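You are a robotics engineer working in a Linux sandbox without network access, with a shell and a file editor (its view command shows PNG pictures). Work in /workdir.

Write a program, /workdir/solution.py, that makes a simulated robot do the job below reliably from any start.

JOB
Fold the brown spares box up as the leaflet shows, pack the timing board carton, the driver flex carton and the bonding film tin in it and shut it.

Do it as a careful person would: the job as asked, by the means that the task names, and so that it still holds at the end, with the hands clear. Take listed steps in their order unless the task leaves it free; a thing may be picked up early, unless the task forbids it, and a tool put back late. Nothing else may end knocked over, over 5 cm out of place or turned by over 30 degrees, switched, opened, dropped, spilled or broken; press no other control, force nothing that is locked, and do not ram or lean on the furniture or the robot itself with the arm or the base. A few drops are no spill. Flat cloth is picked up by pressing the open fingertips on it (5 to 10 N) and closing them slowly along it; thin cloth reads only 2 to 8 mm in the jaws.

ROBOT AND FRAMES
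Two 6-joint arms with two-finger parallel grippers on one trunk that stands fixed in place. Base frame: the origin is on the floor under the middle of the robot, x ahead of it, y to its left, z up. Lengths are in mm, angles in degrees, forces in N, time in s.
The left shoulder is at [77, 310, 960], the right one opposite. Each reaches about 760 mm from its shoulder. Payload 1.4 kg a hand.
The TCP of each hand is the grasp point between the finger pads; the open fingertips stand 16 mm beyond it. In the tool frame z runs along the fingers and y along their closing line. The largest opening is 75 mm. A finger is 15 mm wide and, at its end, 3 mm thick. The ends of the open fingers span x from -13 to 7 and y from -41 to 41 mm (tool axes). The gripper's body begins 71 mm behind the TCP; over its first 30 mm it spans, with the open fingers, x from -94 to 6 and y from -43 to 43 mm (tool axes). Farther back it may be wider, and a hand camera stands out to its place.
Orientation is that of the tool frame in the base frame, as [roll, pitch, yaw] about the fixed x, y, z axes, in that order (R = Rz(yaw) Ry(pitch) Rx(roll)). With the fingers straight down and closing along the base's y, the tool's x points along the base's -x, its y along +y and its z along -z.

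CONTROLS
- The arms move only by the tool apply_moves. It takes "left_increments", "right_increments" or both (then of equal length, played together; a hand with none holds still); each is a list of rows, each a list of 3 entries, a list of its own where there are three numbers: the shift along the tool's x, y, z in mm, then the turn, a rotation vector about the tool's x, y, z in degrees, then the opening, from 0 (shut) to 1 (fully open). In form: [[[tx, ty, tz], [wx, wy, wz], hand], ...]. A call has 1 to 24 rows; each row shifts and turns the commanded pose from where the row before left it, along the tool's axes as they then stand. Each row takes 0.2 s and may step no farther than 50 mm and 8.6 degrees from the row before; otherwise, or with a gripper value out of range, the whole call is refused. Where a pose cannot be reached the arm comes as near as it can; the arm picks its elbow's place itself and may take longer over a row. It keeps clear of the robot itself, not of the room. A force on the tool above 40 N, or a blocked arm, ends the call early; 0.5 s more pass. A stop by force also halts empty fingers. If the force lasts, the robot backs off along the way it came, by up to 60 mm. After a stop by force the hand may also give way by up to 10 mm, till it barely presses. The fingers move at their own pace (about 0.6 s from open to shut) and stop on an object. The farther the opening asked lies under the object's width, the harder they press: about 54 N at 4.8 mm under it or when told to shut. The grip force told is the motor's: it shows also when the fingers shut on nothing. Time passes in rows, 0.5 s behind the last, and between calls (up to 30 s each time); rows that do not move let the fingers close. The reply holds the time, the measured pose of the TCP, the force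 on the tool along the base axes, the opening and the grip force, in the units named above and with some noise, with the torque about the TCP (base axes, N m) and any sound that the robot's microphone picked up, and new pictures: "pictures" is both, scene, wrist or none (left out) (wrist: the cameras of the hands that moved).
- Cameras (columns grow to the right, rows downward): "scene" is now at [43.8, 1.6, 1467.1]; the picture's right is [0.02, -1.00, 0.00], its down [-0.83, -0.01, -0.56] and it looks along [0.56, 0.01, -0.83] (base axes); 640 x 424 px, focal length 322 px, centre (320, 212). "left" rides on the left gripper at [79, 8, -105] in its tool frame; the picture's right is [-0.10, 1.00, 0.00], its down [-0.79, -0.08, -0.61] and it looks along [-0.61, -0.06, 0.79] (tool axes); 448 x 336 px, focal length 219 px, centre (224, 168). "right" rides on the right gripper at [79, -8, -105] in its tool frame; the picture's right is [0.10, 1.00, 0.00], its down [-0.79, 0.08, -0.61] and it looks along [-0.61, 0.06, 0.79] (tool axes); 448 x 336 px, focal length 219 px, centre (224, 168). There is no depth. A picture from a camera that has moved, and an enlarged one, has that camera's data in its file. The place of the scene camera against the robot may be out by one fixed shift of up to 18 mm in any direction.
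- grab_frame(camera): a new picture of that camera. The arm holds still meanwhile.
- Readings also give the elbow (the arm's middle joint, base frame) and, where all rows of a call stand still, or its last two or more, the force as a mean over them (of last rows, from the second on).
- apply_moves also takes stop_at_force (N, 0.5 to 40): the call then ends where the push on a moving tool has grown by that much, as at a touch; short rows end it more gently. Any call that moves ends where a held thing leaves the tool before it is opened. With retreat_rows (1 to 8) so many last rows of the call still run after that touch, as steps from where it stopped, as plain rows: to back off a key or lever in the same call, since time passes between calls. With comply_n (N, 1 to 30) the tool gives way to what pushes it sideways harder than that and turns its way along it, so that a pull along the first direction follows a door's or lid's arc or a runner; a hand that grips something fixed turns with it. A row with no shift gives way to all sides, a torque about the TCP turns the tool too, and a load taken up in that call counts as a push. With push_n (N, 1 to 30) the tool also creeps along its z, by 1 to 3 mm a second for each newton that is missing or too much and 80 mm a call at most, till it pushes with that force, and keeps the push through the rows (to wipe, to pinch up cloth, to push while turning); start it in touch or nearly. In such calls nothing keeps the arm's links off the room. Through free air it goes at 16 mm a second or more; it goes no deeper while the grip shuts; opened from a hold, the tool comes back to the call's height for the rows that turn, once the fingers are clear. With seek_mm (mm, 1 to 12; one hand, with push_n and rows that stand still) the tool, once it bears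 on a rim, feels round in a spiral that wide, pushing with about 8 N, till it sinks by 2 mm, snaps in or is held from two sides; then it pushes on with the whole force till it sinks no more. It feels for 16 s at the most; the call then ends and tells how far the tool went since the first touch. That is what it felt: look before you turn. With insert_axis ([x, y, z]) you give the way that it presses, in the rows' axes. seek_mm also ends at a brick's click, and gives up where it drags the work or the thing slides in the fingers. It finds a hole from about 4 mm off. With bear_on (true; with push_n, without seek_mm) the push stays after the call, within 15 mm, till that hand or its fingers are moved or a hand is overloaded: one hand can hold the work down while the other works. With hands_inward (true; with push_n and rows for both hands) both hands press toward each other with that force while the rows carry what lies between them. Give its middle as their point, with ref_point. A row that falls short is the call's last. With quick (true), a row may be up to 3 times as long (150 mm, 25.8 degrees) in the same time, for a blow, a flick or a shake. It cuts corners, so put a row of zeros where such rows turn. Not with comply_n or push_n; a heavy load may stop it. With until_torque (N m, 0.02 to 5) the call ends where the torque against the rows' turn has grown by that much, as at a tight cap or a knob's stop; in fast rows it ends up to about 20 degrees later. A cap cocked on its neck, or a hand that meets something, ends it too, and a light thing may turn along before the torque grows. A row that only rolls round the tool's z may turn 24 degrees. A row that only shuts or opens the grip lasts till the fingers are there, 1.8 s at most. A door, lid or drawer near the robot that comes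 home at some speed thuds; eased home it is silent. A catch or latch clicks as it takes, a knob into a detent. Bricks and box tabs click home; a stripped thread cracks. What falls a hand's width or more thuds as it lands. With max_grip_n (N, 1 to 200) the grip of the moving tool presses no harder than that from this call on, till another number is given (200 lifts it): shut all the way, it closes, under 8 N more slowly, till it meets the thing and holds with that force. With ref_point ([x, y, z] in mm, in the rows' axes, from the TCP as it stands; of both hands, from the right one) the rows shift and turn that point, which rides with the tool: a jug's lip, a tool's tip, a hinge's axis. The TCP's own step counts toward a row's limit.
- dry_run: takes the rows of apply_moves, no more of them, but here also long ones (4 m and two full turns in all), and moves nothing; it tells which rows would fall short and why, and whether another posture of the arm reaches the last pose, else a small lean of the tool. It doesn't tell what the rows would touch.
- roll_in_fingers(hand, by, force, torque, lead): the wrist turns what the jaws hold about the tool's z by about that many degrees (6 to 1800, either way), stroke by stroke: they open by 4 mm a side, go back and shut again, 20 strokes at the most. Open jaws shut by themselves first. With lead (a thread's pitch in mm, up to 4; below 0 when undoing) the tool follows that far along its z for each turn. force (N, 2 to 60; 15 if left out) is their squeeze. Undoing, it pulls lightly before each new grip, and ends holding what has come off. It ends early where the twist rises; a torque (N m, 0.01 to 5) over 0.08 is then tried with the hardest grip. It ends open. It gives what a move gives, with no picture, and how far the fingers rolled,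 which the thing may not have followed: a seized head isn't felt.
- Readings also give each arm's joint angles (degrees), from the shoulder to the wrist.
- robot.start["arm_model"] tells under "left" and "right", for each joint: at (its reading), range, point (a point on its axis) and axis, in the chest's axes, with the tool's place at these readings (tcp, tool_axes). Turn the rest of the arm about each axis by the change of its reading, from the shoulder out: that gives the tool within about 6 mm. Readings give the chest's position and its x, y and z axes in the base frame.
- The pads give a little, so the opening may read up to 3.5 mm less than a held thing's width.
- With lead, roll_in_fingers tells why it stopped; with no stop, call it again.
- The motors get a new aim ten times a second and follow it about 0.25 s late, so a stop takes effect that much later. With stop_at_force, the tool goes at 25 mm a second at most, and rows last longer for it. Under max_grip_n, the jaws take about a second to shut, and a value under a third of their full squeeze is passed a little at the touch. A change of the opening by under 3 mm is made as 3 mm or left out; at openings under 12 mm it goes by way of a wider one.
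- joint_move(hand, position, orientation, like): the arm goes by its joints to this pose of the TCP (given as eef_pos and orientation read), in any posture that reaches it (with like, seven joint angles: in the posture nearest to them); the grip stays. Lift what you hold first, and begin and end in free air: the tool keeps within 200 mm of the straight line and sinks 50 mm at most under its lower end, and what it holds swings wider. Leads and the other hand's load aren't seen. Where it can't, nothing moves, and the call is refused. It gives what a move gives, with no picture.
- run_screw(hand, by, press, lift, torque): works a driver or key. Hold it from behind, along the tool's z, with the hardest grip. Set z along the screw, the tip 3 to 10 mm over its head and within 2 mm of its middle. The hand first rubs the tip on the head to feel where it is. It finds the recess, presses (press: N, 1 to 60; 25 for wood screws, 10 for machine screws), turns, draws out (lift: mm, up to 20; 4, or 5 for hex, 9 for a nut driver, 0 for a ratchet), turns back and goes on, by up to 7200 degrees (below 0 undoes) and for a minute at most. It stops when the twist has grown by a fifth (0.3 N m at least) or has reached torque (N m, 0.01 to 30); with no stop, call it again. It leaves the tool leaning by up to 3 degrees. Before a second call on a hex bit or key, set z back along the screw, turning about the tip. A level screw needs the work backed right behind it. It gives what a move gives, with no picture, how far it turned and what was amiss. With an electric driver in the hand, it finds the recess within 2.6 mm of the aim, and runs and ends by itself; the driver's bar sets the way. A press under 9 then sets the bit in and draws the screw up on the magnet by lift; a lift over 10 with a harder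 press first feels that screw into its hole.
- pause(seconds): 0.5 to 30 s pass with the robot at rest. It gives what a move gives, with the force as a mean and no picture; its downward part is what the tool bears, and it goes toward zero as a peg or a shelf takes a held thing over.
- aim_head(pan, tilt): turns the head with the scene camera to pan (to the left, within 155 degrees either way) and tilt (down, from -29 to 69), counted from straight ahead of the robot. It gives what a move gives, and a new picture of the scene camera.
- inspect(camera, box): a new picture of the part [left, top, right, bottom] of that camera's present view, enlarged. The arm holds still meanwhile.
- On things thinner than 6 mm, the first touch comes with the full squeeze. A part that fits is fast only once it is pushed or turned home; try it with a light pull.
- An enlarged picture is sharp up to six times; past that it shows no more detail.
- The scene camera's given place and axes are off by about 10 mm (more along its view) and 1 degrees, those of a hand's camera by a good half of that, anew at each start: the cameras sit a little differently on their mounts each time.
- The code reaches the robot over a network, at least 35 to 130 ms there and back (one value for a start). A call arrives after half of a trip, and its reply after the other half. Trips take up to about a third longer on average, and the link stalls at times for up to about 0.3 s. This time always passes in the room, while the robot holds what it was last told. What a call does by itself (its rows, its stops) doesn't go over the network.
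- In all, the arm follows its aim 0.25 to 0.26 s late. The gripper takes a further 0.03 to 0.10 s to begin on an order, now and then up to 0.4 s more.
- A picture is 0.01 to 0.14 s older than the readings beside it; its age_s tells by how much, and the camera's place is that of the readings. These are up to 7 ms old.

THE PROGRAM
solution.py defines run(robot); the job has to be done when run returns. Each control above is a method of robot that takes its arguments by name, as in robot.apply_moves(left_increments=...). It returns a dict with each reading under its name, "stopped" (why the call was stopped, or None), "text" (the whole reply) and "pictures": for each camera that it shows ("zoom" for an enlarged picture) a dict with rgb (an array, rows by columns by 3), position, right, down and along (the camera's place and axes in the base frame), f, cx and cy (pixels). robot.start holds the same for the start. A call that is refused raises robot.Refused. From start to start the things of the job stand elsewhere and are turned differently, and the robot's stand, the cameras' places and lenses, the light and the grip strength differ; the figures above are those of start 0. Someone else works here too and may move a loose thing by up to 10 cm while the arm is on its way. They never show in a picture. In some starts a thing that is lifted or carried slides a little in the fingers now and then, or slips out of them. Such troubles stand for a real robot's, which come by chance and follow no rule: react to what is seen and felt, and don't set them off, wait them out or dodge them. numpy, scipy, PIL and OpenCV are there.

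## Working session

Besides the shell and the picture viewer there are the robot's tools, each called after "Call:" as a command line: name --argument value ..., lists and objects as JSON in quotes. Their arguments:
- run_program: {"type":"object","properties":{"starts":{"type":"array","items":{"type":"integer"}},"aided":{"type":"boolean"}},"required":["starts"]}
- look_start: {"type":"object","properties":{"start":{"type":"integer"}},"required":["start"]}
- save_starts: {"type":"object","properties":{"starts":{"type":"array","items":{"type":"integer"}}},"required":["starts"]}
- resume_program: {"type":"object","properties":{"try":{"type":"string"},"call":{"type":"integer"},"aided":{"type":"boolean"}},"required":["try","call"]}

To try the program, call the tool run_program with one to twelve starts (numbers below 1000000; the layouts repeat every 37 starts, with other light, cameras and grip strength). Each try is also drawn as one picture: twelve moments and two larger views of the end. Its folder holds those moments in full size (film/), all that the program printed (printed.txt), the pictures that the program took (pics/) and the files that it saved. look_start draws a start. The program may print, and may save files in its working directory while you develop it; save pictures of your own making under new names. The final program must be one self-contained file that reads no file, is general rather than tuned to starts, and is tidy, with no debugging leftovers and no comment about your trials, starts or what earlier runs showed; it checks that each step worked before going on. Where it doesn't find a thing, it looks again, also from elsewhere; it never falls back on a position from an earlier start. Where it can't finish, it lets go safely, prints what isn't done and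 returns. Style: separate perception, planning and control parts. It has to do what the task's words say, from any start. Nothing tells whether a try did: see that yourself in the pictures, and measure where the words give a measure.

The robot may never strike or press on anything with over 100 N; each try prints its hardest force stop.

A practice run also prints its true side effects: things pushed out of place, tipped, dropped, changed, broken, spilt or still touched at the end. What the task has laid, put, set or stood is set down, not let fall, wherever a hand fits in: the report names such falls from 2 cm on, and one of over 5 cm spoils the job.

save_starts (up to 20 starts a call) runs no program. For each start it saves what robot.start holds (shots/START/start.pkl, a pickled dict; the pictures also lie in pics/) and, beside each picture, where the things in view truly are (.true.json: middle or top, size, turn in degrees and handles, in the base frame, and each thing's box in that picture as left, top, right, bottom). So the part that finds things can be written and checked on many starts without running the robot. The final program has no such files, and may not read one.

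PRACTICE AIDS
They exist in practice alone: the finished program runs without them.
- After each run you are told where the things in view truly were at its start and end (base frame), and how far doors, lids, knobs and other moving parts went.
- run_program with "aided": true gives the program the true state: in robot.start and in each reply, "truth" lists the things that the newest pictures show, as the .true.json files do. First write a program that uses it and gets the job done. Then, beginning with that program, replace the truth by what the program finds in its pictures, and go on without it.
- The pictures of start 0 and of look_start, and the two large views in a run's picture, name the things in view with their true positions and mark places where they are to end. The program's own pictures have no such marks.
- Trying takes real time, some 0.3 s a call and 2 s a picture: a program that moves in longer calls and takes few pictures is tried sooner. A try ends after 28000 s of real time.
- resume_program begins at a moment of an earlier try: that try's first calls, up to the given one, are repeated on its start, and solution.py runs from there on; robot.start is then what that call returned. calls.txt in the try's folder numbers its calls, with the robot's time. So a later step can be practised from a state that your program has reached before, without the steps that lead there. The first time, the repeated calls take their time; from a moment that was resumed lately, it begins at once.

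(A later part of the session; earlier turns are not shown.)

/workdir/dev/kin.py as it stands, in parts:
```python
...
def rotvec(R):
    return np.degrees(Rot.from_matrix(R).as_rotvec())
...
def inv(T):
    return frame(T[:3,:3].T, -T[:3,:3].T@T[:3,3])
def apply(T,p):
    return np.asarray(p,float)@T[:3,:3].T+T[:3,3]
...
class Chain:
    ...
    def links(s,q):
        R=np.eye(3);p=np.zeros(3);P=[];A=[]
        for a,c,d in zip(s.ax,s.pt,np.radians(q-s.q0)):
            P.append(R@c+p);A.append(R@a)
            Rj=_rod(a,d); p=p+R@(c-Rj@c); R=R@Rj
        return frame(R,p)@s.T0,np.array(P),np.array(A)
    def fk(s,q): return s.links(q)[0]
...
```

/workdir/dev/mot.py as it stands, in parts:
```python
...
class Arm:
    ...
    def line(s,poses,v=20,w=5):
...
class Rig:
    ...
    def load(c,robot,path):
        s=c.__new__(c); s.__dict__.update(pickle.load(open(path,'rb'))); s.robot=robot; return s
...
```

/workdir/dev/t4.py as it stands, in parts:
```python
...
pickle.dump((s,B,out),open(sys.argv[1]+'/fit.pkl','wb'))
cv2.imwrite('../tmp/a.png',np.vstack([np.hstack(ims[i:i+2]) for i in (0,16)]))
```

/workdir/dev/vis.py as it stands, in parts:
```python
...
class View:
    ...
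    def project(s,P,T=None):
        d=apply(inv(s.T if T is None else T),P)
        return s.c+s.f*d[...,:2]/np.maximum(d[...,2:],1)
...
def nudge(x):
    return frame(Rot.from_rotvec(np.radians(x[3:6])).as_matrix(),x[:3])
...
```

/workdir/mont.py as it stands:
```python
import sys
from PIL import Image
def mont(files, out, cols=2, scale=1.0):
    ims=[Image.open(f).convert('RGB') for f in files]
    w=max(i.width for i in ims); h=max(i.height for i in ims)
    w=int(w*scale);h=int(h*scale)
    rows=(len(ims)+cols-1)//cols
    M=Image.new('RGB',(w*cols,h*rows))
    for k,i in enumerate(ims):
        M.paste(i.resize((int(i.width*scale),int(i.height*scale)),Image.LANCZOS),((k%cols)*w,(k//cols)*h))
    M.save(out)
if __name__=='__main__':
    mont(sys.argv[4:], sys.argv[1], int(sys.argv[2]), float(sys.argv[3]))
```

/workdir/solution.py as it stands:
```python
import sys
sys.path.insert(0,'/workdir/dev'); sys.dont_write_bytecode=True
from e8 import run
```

View /workdir/start0/pics/000_scene.png

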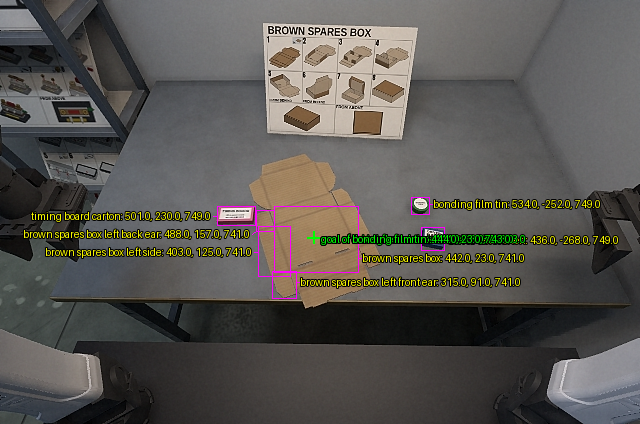

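```bash
cd /workdir; ls runs; ls tmp | head -50; cat dev/e6.py dev/e7.py; cat shots/12/pics/000_scene.true.json | head -c 5000
```

```text
002_start0
003_start0
004_start0
005_start0
006_start0
007_start12
008_start12
009_start12
010_start12
011_start12
012_start12
013_start12
014_start12
015_start12
015_start14
a.png
b.png
rect.png
s00.png
s01.png
s02.png
s03.png
s04.png
s05.png
s06.png
s07.png
s08.png
s09.png
s10.png
s11.png
s12.png
s13.png
s14.png
s15.png
s16.png
s17.png
s18.png
s19.png
from mot import *
def lean(a): return rot([0,1,0],-a)@tool([0,0,-1],[0,-1,0])   # a>0: fingers point to +X
def run(robot):
    g=Rig.load(robot,'../010_start12/s1.pkl'); B=g.box(); L,Rr=g.arm['left'],g.arm['right']; Rb=B[:3,:3]
    tip=L.pt
    g.press(left=Rb@[19,0,0],right=Rb@[-10,0,-26])
    x0,_,z0=apply(inv(B)@L.T,tip)
    def rep(t):
        a=np.radians(g.angles().get('left side',0)); F=-Rb.T@g.force('left')
        print(t,apply(inv(B)@L.T,tip),F,'N,T',np.round([F[0]*np.cos(a)-F[2]*np.sin(a),F[0]*np.sin(a)+F[2]*np.cos(a)],1),g.angles(),g.truth['brown spares box']['centre'])
    rep('')
    for th in (8,16,22,28,34,40,46,52):
        c,s=np.cos(np.radians(th)),np.sin(np.radians(th))
        L.want=Rb@(np.array([c,0,-s])*19+np.array([s,0,c])*min(th*.4,7))
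        g.move('left',B@at(lean(15),[x0+45*(1-c),0,z0+45*s],tip),v=1.5);rep(th)
    g.save('s2')
    L.want=np.zeros(3)
    g.move('left',B@at(lean(15),[x0-10,0,z0+45*s],tip),v=1.5,pictures='wrist');rep('off')
    g.save('s3')
from mot import *
def lean(a): return rot([0,1,0],-a)@tool([0,0,-1],[0,-1,0])   # a>0: fingers point to +X
def run(robot):
    g=Rig.load(robot,'../012_start12/s3.pkl'); B=g.box(); L,Rr=g.arm['left'],g.arm['right']; Rb=B[:3,:3]
    g.press(right=Rb@[-3,0,-22])
    L.grip=0; tip=np.array([0.5,0,16]); L.pt=tip
    def rep(t):
        a=np.radians(g.angles().get('left side',0)); F=-Rb.T@g.force('left')
        print(t,apply(inv(B)@L.T,tip),'N,T',np.round([F[0]*np.cos(a)-F[2]*np.sin(a),F[0]*np.sin(a)+F[2]*np.cos(a)],1),g.angles())
    def arc(th,r=31):
        c,s=np.cos(np.radians(th)),np.sin(np.radians(th))
        return B@at(lean(35 if th<110 else 35-(th-110)*.4),[-86.5+4-r*c-2*s,0,1.5+r*s-2*c],tip)
    g.move('left',[B@at(lean(35),[-140,0,14],tip),arc(25)],v=5);rep('')
    last=43
    for top in (80,110,135,155,180):
        for th in np.linspace(last,top,3)[1:]:
            c,s=np.cos(np.radians(th)),np.sin(np.radians(th))
            L.want=Rb@np.array([s,0,c])*2.5
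            g.move('left',[arc(t) for t in np.linspace(last,th,5)],v=3);rep(round(th)); last=th
        L.want=np.zeros(3)
        g.move('left',[arc(t) for t in np.linspace(top,top*.5-20,8)],v=4);rep('off');last=top*.5-20
    g.call('pause',seconds=30);rep('30s')
    g.call('grab_frame',camera='left')
    g.save('s3')
{"time_s": 0.0, "things": [{"name": "brown spares box", "centre": [407.0, 56.0, 741.0], "size": [173.0, 138.0, 3.0], "yaw": -94.0, "tilt": 0, "foot_top_z": [740.0, 743.0], "box": [239, 194, 310, 243]}, {"name": "timing board carton", "centre": [461.0, 271.0, 749.0], "size": [92.0, 46.0, 18.0], "yaw": -92.0, "tilt": 0, "foot_top_z": [740.0, 758.0], "box": [172, 196, 209, 216]}, {"name": "brown spares box inside", "top": [408.0, 56.0, 743.0], "size": [146.0, 101.0], "yaw": -94.0}, {"name": "driver flex carton", "centre": [341.0, -255.0, 749.0], "size": [50.0, 46.0, 18.0], "yaw": -70.0, "tilt": 0, "foot_top_z": [740.0, 758.0], "box": [386, 215, 414, 240]}, {"name": "bonding film tin", "centre": [511.0, -257.0, 749.0], "size": [46.0, 46.0, 18.0], "yaw": -98.0, "tilt": 0, "foot_top_z": [740.0, 758.0], "box": [378, 164, 396, 181]}, {"name": "brown spares box front wall", "centre": [315.0, 63.0, 741.0], "moves": "turns", "axis": [0.07, 1.0, 0.0], "pivot": [338.0, 61.0, 741.0], "now": -0.0, "shut_open": [90.0, 0.0], "box": [237, 241, 311, 261]}, {"name": "brown spares box wall top", "centre": [289.0, 65.0, 741.0], "moves": "turns", "axis": [0.07, 1.0, 0.0], "pivot": [293.0, 64.0, 741.0], "now": -0.0, "shut_open": [90.0, 0.0], "box": [239, 258, 309, 263]}, {"name": "brown spares box inner wall", "centre": [264.0, 66.0, 741.0], "handles": [[250.0, 68.0, 741.0]], "moves": "turns", "axis": [0.07, 1.0, 0.0], "pivot": [286.0, 65.0, 741.0], "now": 0.0, "shut_open": [90.0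, 0.0], "box": [238, 261, 309, 282]}, {"name": "brown spares box left front ear", "centre": [321.0, 172.0, 741.0], "handles": [[298.0, 164.0, 741.0]], "moves": "turns", "axis": [0.07, 1.0, 0.0], "pivot": [349.0, 170.0, 741.0], "now": -0.0, "shut_open": [90.0, 0.0], "box": [220, 242, 239, 265]}, {"name": "brown spares box left side", "centre": [415.0, 165.0, 741.0], "moves": "turns", "axis": [1.0, -0.07, 0.0], "pivot": [413.0, 142.0, 741.0], "now": 0.0, "shut_open": [90.0, 0.0], "box": [222, 196, 244, 242]}, {"name": "brown spares box right front ear", "centre": [304.0, -46.0, 741.0], "handles": [[283.0, -40.0, 741.0]], "moves": "turns", "axis": [0.07, 1.0, 0.0], "pivot": [333.0, -49.0, 741.0], "now": -0.0, "shut_open": [90.0, 0.0], "box": [311, 239, 328, 262]}, {"name": "brown spares box right side", "centre": [398.0, -53.0, 741.0], "moves": "turns", "axis": [-1.0, 0.07, 0.0], "pivot": [400.0, -30.0, 741.0], "now": 0.0, "shut_open": [90.0, 0.0], "box": [309, 194, 328, 240]}, {"name": "brown spares box back wall", "centre": [498.0, 49.0, 741.0], "moves": "turns", "axis": [-0.07, -1.0, 0.0], "pivot": [475.0, 51.0, 741.0], "now": -0.0, "shut_open": [90.0, 0.0], "box": [245, 180, 309, 195]}, {"name": "brown spares box left back ear", "centre": [506.0, 158.0, 741.0], "handles": [[524.0, 147.0, 741.0]], "moves": "turns", "axis": [-0.07, -1.0, 0.0], "pivot": [480.0, 160.0, 741.0], "now": 0.0, "shut_open": [90.0, 0.0], "box": [228, 189, 244, 197]}, {"name": "brown spares box right back ear", "centre": [489.0, -60.0, 741.0], "handles": [[509.0, -57.0, 741.0]], "moves": "turns", "axis": [-0.07, -1.0, 0.0], "pivot": [464.0, -59.0, 741.0], "now": 0.0, "shut_open": [90.0, 0.0], "box": [310, 178, 325, 195]}, {"name": "brown spares box lid", "centre": [584.0, 43.0, 741.0], "moves": "turns",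 "axis": [-0.07, -1.0, 0.0], "pivot": [520.0, 47.0, 741.0], "now": 0.0, "shut_open": [90.0, 0.0], "box": [249, 144, 308, 181]}]}
```

```bash
cd /workdir; ls runs/002_start0/pics runs/003_start0/pics runs/004_start0/pics | head -80
```

```text
runs/002_start0/pics:
000_left.json
000_left.png
000_right.json
000_right.png
000_scene.json
000_scene.png
001_zoom.json
001_zoom.png
002_zoom.json
002_zoom.png
003_zoom.json
003_zoom.png
004_zoom.json
004_zoom.png
005_zoom.json
005_zoom.png
006_zoom.json
006_zoom.png
007_zoom.json
007_zoom.png
008_zoom.json
008_zoom.png
009_zoom.json
009_zoom.png
010_zoom.json
010_zoom.png

runs/003_start0/pics:
000_left.json
000_left.png
000_right.json
000_right.png
000_scene.json
000_scene.png
001_zoom.json
001_zoom.png
002_zoom.json
002_zoom.png
003_zoom.json
003_zoom.png
004_zoom.json
004_zoom.png
005_zoom.json
005_zoom.png
006_zoom.json
006_zoom.png
007_left.json
007_left.png
007_right.json
007_right.png
007_scene.json
007_scene.png
008_scene.json
008_scene.png
009_zoom.json
009_zoom.png
010_scene.json
010_scene.png
011_zoom.json
011_zoom.png

runs/004_start0/pics:
000_left.json
000_left.png
000_right.json
000_right.png
000_scene.json
000_scene.png
```

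```bash
cd /workdir; python3 mont.py tmp/a.png 3 0.8 runs/002_start0/pics/00[1-9]_zoom.png; python3 -c "
from PIL import Image; print(Image.open('tmp/a.png').size)"
```

```text
(1536, 1017)
```

View /workdir/tmp/a.png

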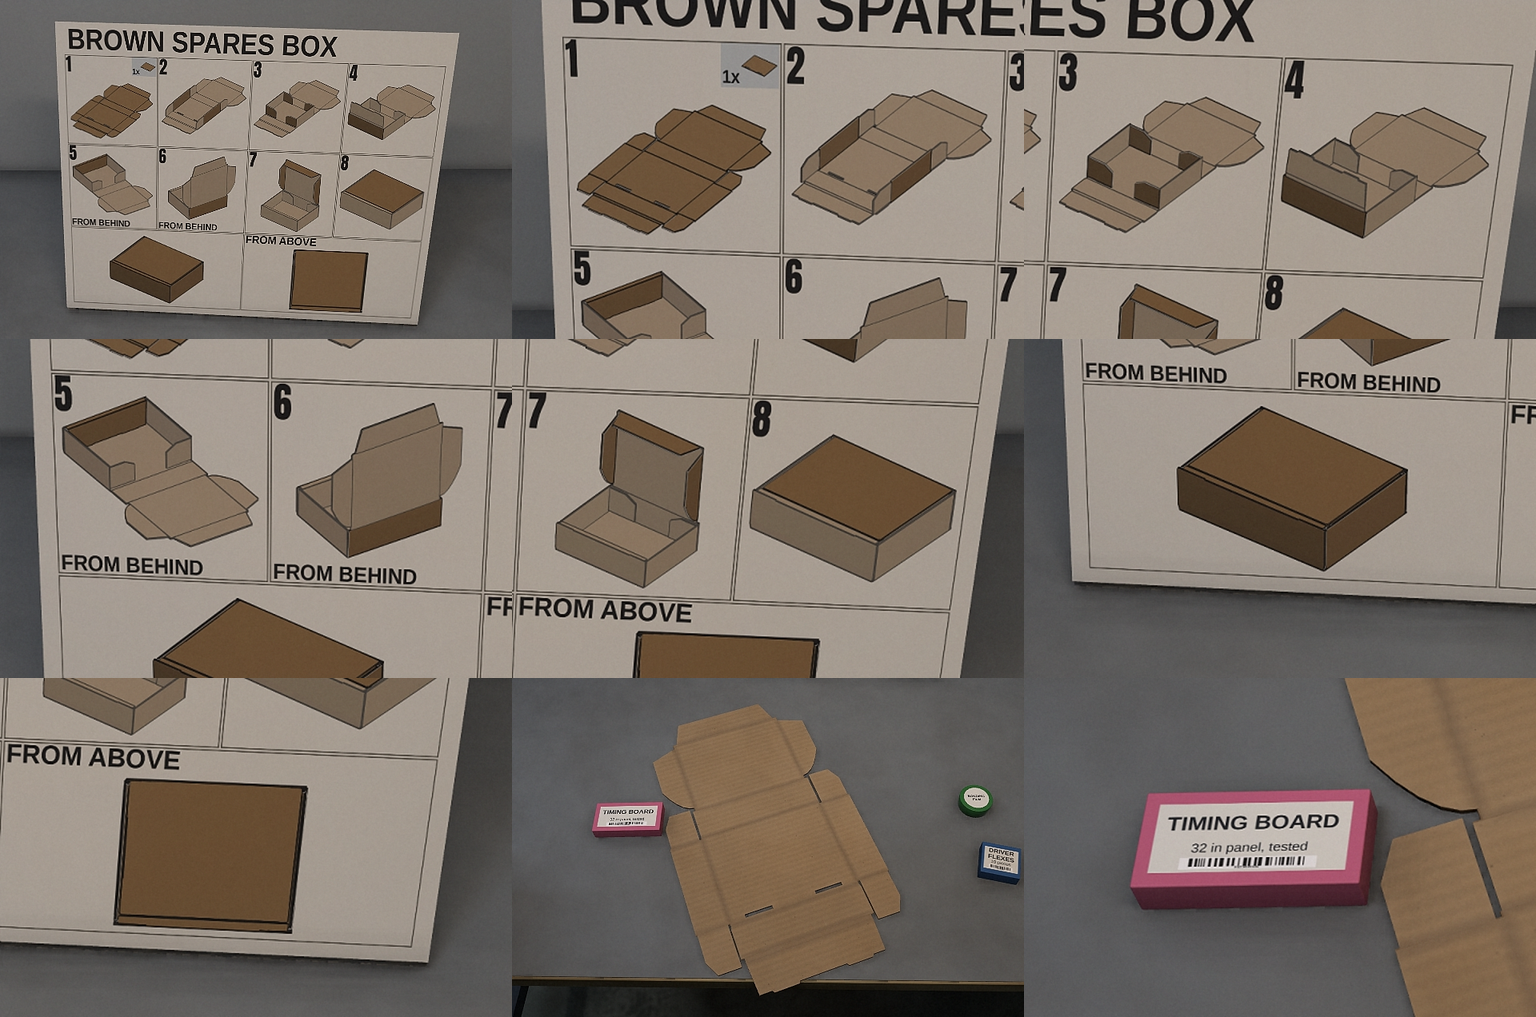

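```bash
cd /workdir/dev; cat > t5.py <<'E'
import pickle,sys
from vis import *
from scipy.optimize import least_squares
np.set_printoptions(precision=2,suppress=True,linewidth=200)
s,B,out=pickle.load(open(sys.argv[1]+'/fit.pkl','rb'))
for h in ('left','right'):
    ch=Chain(s,h); D=[o for o in out if o[0]==h and o[6]>100]
    def grav(q):
        T,P,A=ch.links(q)
        # masses: upper arm, forearm, wrist, hand
        cs=[(1,(P[1]+P[2])/2,1.4),(2,(P[2]+P[3])/2,1.0),(3,(P[3]+P[4])/2,.45),(4,apply(T,[-44,0,-150]),.4),(5,apply(T,[-35,0,-90]),.7)]
        t=np.zeros(6)
        for k,c,m in cs:
            for j in range(k+1): t[j]+=np.cross(A[j],c-P[j])@[0,0,-9.81*m]/1000
        return t
    G=[grav(o[1]) for o in D]
    def model(x,o,g,use):
        q=o[1]+x[:6]+x[12:18]*g*use[0]+x[18:24]*np.tanh(g/0.1)*use[1]+x[30:36]*o[2]['lead']*use[3]
        return nudge(x[24:30]*use[2])@ch.fk(q)@o[4]@nudge(x[6:12])
    for use in ((0,0,0,0),(0,0,1,0),(1,0,0,0),(0,1,0,0),(1,0,1,0),(1,1,1,0),(1,0,1,1),(1,1,1,1)):
        def res(x,raw=False):
            r=[]
            for o,g in zip(D,G):
                E=inv(o[3])@model(x,o,g,use); e=np.r_[E[:3,3],rotvec(E[:3,:3])]
                if raw:
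                    p=apply(inv(o[4]),[0,0,16.]); r.append(np.r_[o[3][:3,:3]@(apply(E,p)-p),e[3:]])
                else:
                    C=np.linalg.inv(o[5])*.3**2*9+np.diag([.3,.3,.3,.1,.1,.1])**2
                    r.append(np.linalg.solve(np.linalg.cholesky(C),e))
            if raw: return np.array(r)
            return np.r_[np.ravel(r),x/np.r_[[3]*6,[5,5,5,1,1,1],[.3,.3,.3,1,1,1],[1]*6,[5,5,3,.3,.3,1],[.5]*6]]
        f=least_squares(res,np.zeros(36)); r=res(f.x,True)
        print(h,use,len(D),round(f.cost),np.sqrt((r**2).mean(0)))
        print('    ',*[f.x[i:i+6] for i in range(0,36,6) if np.abs(f.x[i:i+6]).max()>1e-3])
    print(np.array(G).mean(0),np.array(G).std(0))
E
python3 t5.py ../runs/015_start12; python3 t4.py ../runs/015_start14 >/dev/null; python3 t5.py ../runs/015_start14
```

```text
left (0, 0, 0, 0) 13 120 [1.02 0.92 1.1  0.23 0.25 0.2 ]
     [ 0.07 -0.66  1.56 -2.36  0.39  1.7 ] [ 7.11  5.35  3.8  -0.44  0.63 -0.62]
left (0, 0, 1, 0) 13 63 [0.56 0.7  0.49 0.16 0.18 0.19]
     [ 0.1  -0.01  0.9  -2.58  0.09  1.52] [ 7.38  4.89  5.98 -0.27  0.54 -0.6 ] [-0.7   6.12  1.91  0.4  -0.16  0.38]
left (1, 0, 0, 0) 13 82 [0.73 0.91 0.75 0.22 0.29 0.18]
     [-0.   -1.71 -0.76 -2.05  0.23  1.7 ] [ 7.16  3.62  5.28 -0.55  0.64 -0.54] [-0.    0.08  0.46  0.5   0.93  2.  ]
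left (0, 1, 0, 0) 13 101 [0.91 0.79 1.23 0.19 0.25 0.16]
     [ 0.07 -0.66  1.25 -2.07  0.37  1.79] [ 7.27  4.44  4.58 -0.53  0.58 -0.61] [-0.   -0.07  0.14  0.07  0.15  0.86]
left (1, 0, 1, 0) 13 45 [0.5  0.56 0.5  0.13 0.16 0.14]
     [-0.41 -0.62 -1.6  -1.72  0.07  1.52] [ 7.58  4.1   6.67 -0.31  0.54 -0.6 ] [-0.    0.06  0.38  0.79  0.62  1.39] [ 1.34  2.91 -1.18  0.17 -0.46 -0.11]
left (1, 1, 1, 0) 13 34 [0.4  0.53 0.49 0.11 0.14 0.1 ]
     [-0.54 -0.33 -0.67 -1.74  0.02  1.58] [ 7.6   3.94  6.48 -0.39  0.54 -0.58] [0.   0.06 0.21 0.25 0.16 0.08] [-0.   -0.04 -0.07  0.18  0.11  0.76] [ 2.06  2.87 -0.43  0.16 -0.52 -0.25]
left (1, 0, 1, 1) 13 25 [0.45 0.29 0.4  0.08 0.12 0.07]
     [-0.34  0.24 -1.91 -1.66  0.04  1.57] [ 7.29  5.16  5.96 -0.37  0.51 -0.58] [-0.    0.02  0.36  0.36  0.04  0.45] [ 1.32  4.75 -1.63  0.22 -0.51 -0.03] [-0.5   0.01  0.02 -0.16 -0.23 -0.19]
left (1, 1, 1, 1) 13 20 [0.29 0.3  0.4  0.07 0.11 0.07]
     [-0.37  0.56 -1.2  -1.79  0.03  1.59] [ 7.35  5.03  6.01 -0.38  0.53 -0.56] [-0.    0.    0.25 -0.07 -0.11  0.02] [-0.    0.06 -0.13  0.2   0.04  0.22] [ 1.45  4.46 -0.35  0.2  -0.54 -0.07] [-0.47  0.03  0.05 -0.04 -0.21 -0.18]
[ 0.    9.56  4.79  0.22  0.04 -0.01] [0.   1.8  0.11 0.32 0.18 0.02]
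right (0, 0, 0, 0) 14 246 [1.34 1.77 1.49 0.37 0.39 0.28]
     [-0.53  0.66 -0.88  2.41  1.94  0.11] [ 2.78 -0.5   5.96 -0.21  0.38 -0.05]
right (0, 0, 1, 0) 14 96 [0.88 0.86 0.68 0.13 0.13 0.21]
     [-1.   -0.03  0.42  2.29  1.68  1.1 ] [ 2.39 -0.9   2.18 -0.5   0.33  0.09] [ 9.94 -8.85 -4.53 -0.38 -0.37  1.53]
right (1, 0, 0, 0) 14 160 [0.98 1.5  1.15 0.27 0.46 0.19]
     [-0.54  1.58 -1.44  2.55  2.    0.03] [ 2.68 -1.26  4.8  -0.27  0.38 -0.01] [-0.   -0.04 -0.05  0.99 -0.48 -0.32]
right (0, 1, 0, 0) 14 193 [1.25 1.62 1.48 0.32 0.4  0.21]
     [-0.53  0.96 -1.32  2.52  1.93  0.08] [ 2.58 -0.84  5.11 -0.37  0.37 -0.04] [-0.    0.11 -0.15  0.36 -0.16  0.13]
right (1, 0, 1, 0) 14 83 [0.83 0.85 0.69 0.1  0.14 0.14]
     [-1.36  0.55 -0.53  2.34  1.64  1.07] [ 2.27 -1.79  3.14 -0.46  0.34  0.09] [-0.   -0.    0.08  0.58  0.56  0.69] [11.3  -6.6  -2.77 -0.18 -0.63  1.86]
right (1, 1, 1, 0) 14 81 [0.84 0.83 0.69 0.1  0.13 0.13]
     [-1.38  0.57 -0.31  2.37  1.64  1.07] [ 2.31 -1.96  3.04 -0.53  0.35  0.09] [-0.   -0.    0.04  0.44  0.46  0.05] [-0.    0.06 -0.03  0.07  0.02  0.38] [11.24 -6.09 -2.31 -0.16 -0.62  1.87]
right (1, 0, 1, 1) 14 34 [0.35 0.5  0.56 0.08 0.1  0.09]
     [-1.13  0.94 -1.01  2.35  1.64  1.07] [ 2.45 -1.33  1.88 -0.53  0.31  0.05] [ 0.   -0.01  0.11  0.48  0.27  0.04] [10.34 -7.25 -2.62 -0.19 -0.52  1.67] [-0.51 -0.1  -0.1  -0.05 -0.08 -0.03]
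right (1, 1, 1, 1) 14 33 [0.37 0.5  0.55 0.09 0.1  0.08]
     [-1.1   1.01 -0.84  2.36  1.63  1.04] [ 2.47 -1.37  1.98 -0.57  0.31  0.05] [-0.   -0.02  0.08  0.32  0.52  0.01] [ 0.    0.11 -0.09  0.09 -0.07  0.06] [ 9.96 -7.25 -2.23 -0.2  -0.49  1.6 ] [-0.52 -0.09 -0.07 -0.03 -0.07 -0.02]
[ 0.   10.93  5.06  0.3   0.06 -0.01] [0.   1.5  0.19 0.26 0.19 0.02]Traceback (most recent call last):
  File "/workdir/dev/t4.py", line 4, in <module>
    s,B,D=pickle.load(open(sys.argv[1]+'/d.pkl','rb'))
                      ~~~~^^^^^^^^^^^^^^^^^^^^^^^^^^^
FileNotFoundError: [Errno 2] No such file or directory: '../runs/015_start14/d.pkl'
Traceback (most recent call last):
  File "/workdir/dev/t5.py", line 5, in <module>
    s,B,out=pickle.load(open(sys.argv[1]+'/fit.pkl','rb'))
                        ~~~~^^^^^^^^^^^^^^^^^^^^^^^^^^^^^
FileNotFoundError: [Errno 2] No such file or directory: '../runs/015_start14/fit.pkl'
```

```bash
cd /workdir/dev; cat > t6.py <<'E'
import pickle,json
from vis import *
ims=[]
for n in range(20):
    s=pickle.load(open(f'../shots/{n}/start.pkl','rb')); v=View(s['pictures']['scene'])
    X,Y=np.meshgrid(np.arange(1000,50,-3.),np.arange(480,-480,-3.),indexing='ij')
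    uv=v.project(np.stack([X,Y,0*X+740],-1)).astype('f')
    im=cv2.remap(v.rgb[...,::-1].copy(),uv[...,0],uv[...,1],cv2.INTER_LINEAR)
    for x in range(200,1000,200): cv2.line(im,(0,int((1000-x)/3)),(319,int((1000-x)/3)),(0,255,255),1); 
    cv2.line(im,(160,0),(160,320),(0,255,255),1)
    cv2.putText(im,str(n),(5,20),0,.7,(0,0,255),2); ims.append(im)
cv2.imwrite('../tmp/a.png',np.vstack([np.hstack(ims[i:i+5]) for i in range(0,20,5)]))
E
python3 t6.py
```

```text
(no output)
```

View /workdir/tmp/a.png

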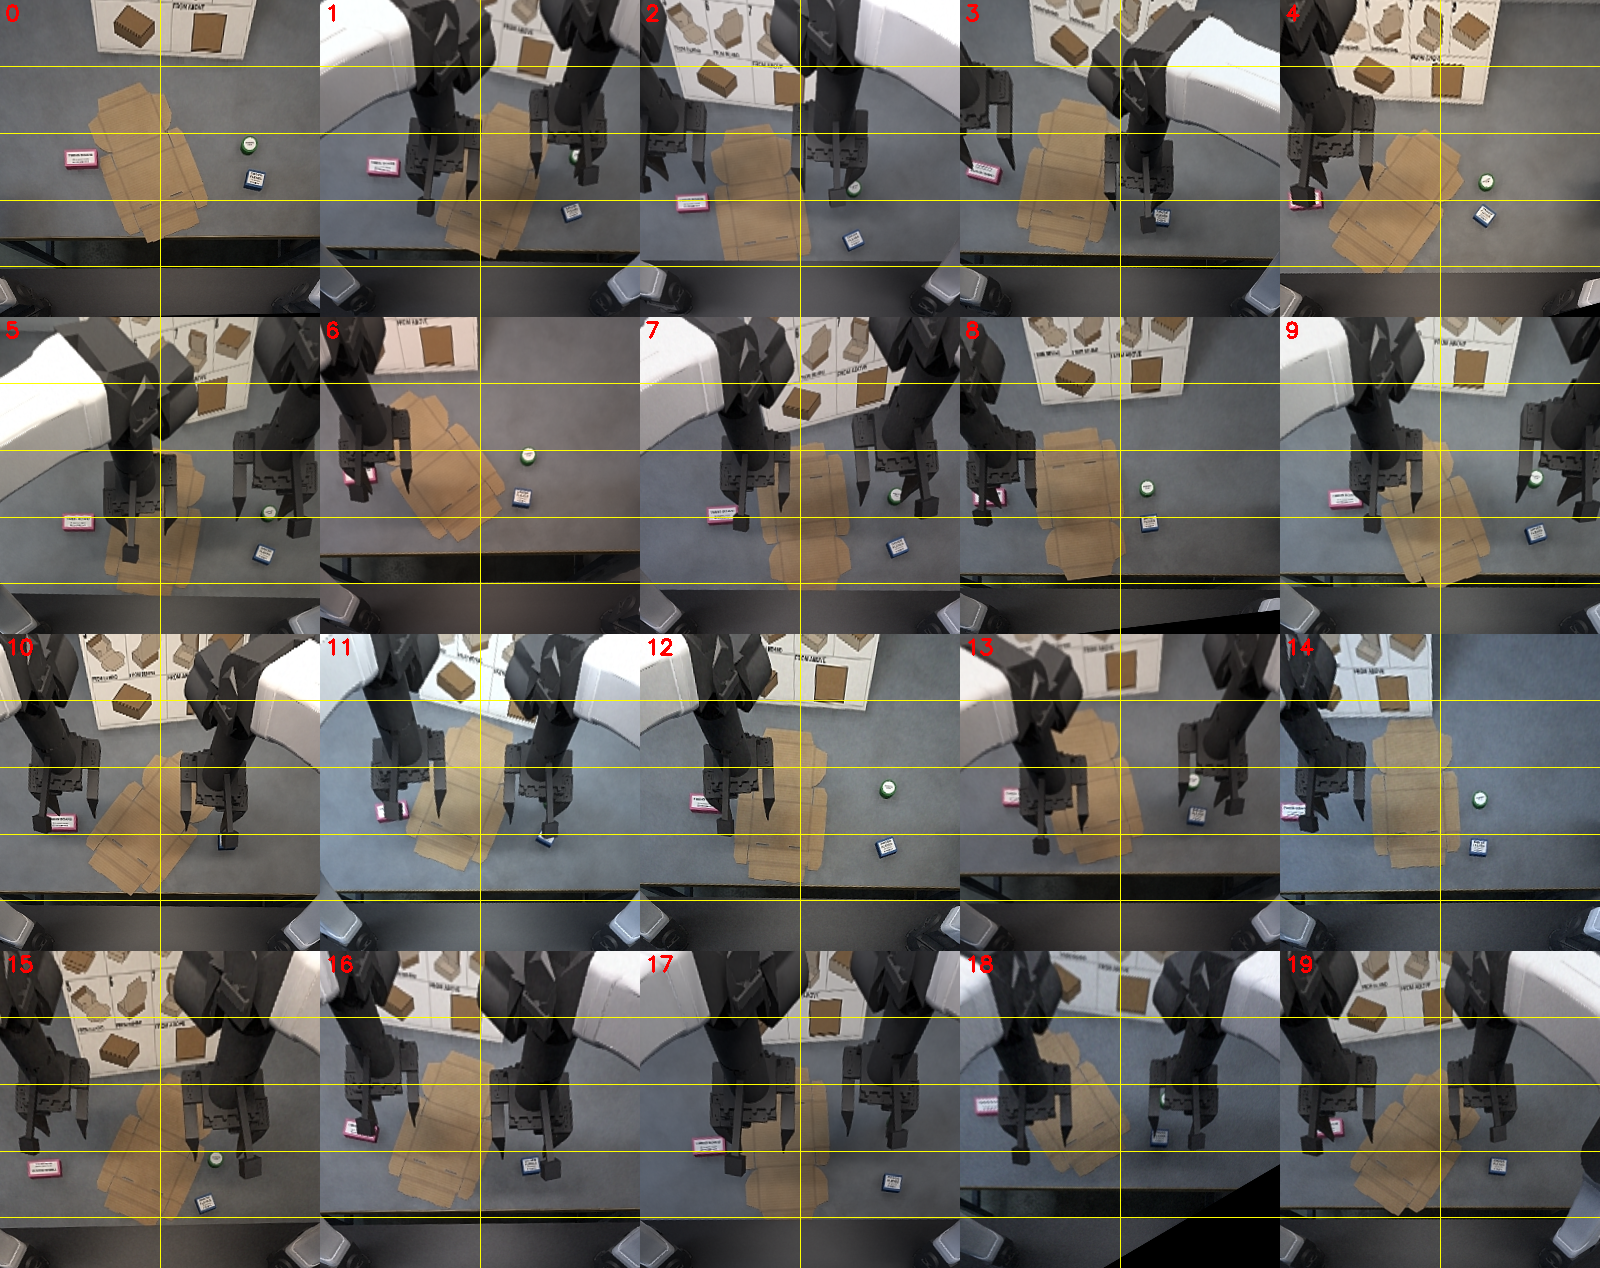

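```bash
cd /workdir; python3 - <<'E'
import json,collections
c=collections.Counter()
for n in range(20):
    t=json.load(open(f'shots/{n}/pics/000_scene.true.json'))['things']
    for x in t:
        if 'size' in x: c[x['name'],tuple(x['size'])]+=1
    b=[x for x in t if x['name']=='brown spares box']
    print(n,[(x['name'][:6],x['centre'][:2],x['yaw']) for x in t if 'tilt' in x])
print(c)
E
mkdir -p old; mv dev/e[1-7].py dev/t[1-3].py old/; cat use.sh
```

```text
0 [('brown ', [442.0, 23.0], -69.0), ('timing', [501.0, 230.0], -88.0), ('driver', [436.0, -268.0], -103.0), ('bondin', [534.0, -252.0], -90.0)]
1 [('brown ', [379.0, -12.0], -109.0), ('timing', [462.0, 298.0], -92.0), ('driver', [338.0, -260.0], -70.0), ('bondin', [502.0, -273.0], -72.0)]
2 [('brown ', [317.0, 114.0], -81.0), ('timing', [360.0, 317.0], -86.0), ('driver', [253.0, -154.0], -65.0), ('bondin', [406.0, -155.0], -72.0)]
3 [('brown ', [407.0, 166.0], -100.0), ('timing', [461.0, 406.0], 76.0), ('driver', [338.0, -117.0], -95.0), ('bondin', [478.0, -114.0], -91.0)]
4 [('brown ', [348.0, 131.0], -126.0), ('timing', [395.0, 363.0], -85.0), ('driver', [351.0, -154.0], -127.0), ('bondin', [448.0, -160.0], -64.0)]
5 [('brown ', [351.0, 27.0], -99.0), ('timing', [399.0, 249.0], -89.0), ('driver', [311.0, -301.0], -111.0), ('bondin', [433.0, -314.0], -80.0)]
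6 [('brown ', [489.0, 118.0], -54.0), ('timing', [504.0, 372.0], -84.0), ('driver', [429.0, -100.0], -99.0), ('bondin', [548.0, -117.0], -87.0)]
7 [('brown ', [457.0, 12.0], 97.0), ('timing', [408.0, 247.0], -86.0), ('driver', [314.0, -265.0], -67.0), ('bondin', [462.0, -260.0], -99.0)]
8 [('brown ', [494.0, 120.0], 98.0), ('timing', [452.0, 377.0], -88.0), ('driver', [379.0, -96.0], -82.0), ('bondin', [482.0, -89.0], -82.0)]
9 [('brown ', [358.0, 32.0], -69.0), ('timing', [436.0, 287.0], -87.0), ('driver', [341.0, -256.0], -72.0), ('bondin', [498.0, -253.0], -97.0)]
10 [('brown ', [398.0, 56.0], -127.0), ('timing', [432.0, 298.0], -89.0), ('driver', [383.0, -197.0], -88.0), ('bondin', [513.0, -214.0], -84.0)]
11 [('brown ', [467.0, 71.0], -112.0), ('timing', [461.0, 268.0], -82.0), ('driver', [386.0, -191.0], -118.0), ('bondin', [488.0, -205.0], -110.0)]
12 [('brown ', [407.0, 56.0], -94.0), ('timing', [461.0, 271.0], -92.0), ('driver', [341.0, -255.0], -70.0), ('bondin', [511.0, -257.0], -98.0)]
13 [('brown ', [482.0, 83.0], -76.0), ('timing', [498.0, 300.0], -91.0), ('driver', [442.0, -224.0], -98.0), ('bondin', [543.0, -211.0], -90.0)]
14 [('brown ', [464.0, 73.0], -88.0), ('timing', [464.0, 425.0], -92.0), ('driver', [352.0, -114.0], -96.0), ('bondin', [493.0, -120.0], -85.0)]
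15 [('brown ', [364.0, 15.0], -115.0), ('timing', [358.0, 327.0], 93.0), ('driver', [248.0, -142.0], -71.0), ('bondin', [378.0, -175.0], -90.0)]
16 [('brown ', [416.0, 112.0], -110.0), ('timing', [460.0, 344.0], -102.0), ('driver', [354.0, -144.0], -82.0), ('bondin', [508.0, -139.0], -98.0)]
17 [('brown ', [458.0, 55.0], 93.0), ('timing', [395.0, 266.0], -86.0), ('driver', [290.0, -258.0], -98.0), ('bondin', [463.0, -266.0], -96.0)]
18 [('brown ', [490.0, 150.0], -57.0), ('timing', [514.0, 392.0], -87.0), ('driver', [422.0, -103.0], -93.0), ('bondin', [532.0, -125.0], -71.0)]
19 [('brown ', [382.0, 76.0], -124.0), ('timing', [459.0, 308.0], -86.0), ('driver', [348.0, -198.0], -96.0), ('bondin', [510.0, -219.0], -83.0)]
Counter({('brown spares box', (173.0, 138.0, 3.0)): 20, ('timing board carton', (92.0, 46.0, 18.0)): 20, ('brown spares box inside', (146.0, 101.0)): 20, ('driver flex carton', (50.0, 46.0, 18.0)): 20, ('bonding film tin', (46.0, 46.0, 18.0)): 20})
#!/bin/bash
cat > /workdir/solution.py <<EOT
import sys
sys.path.insert(0,'/workdir/dev'); sys.dont_write_bytecode=True
from $1 import run
EOT
```

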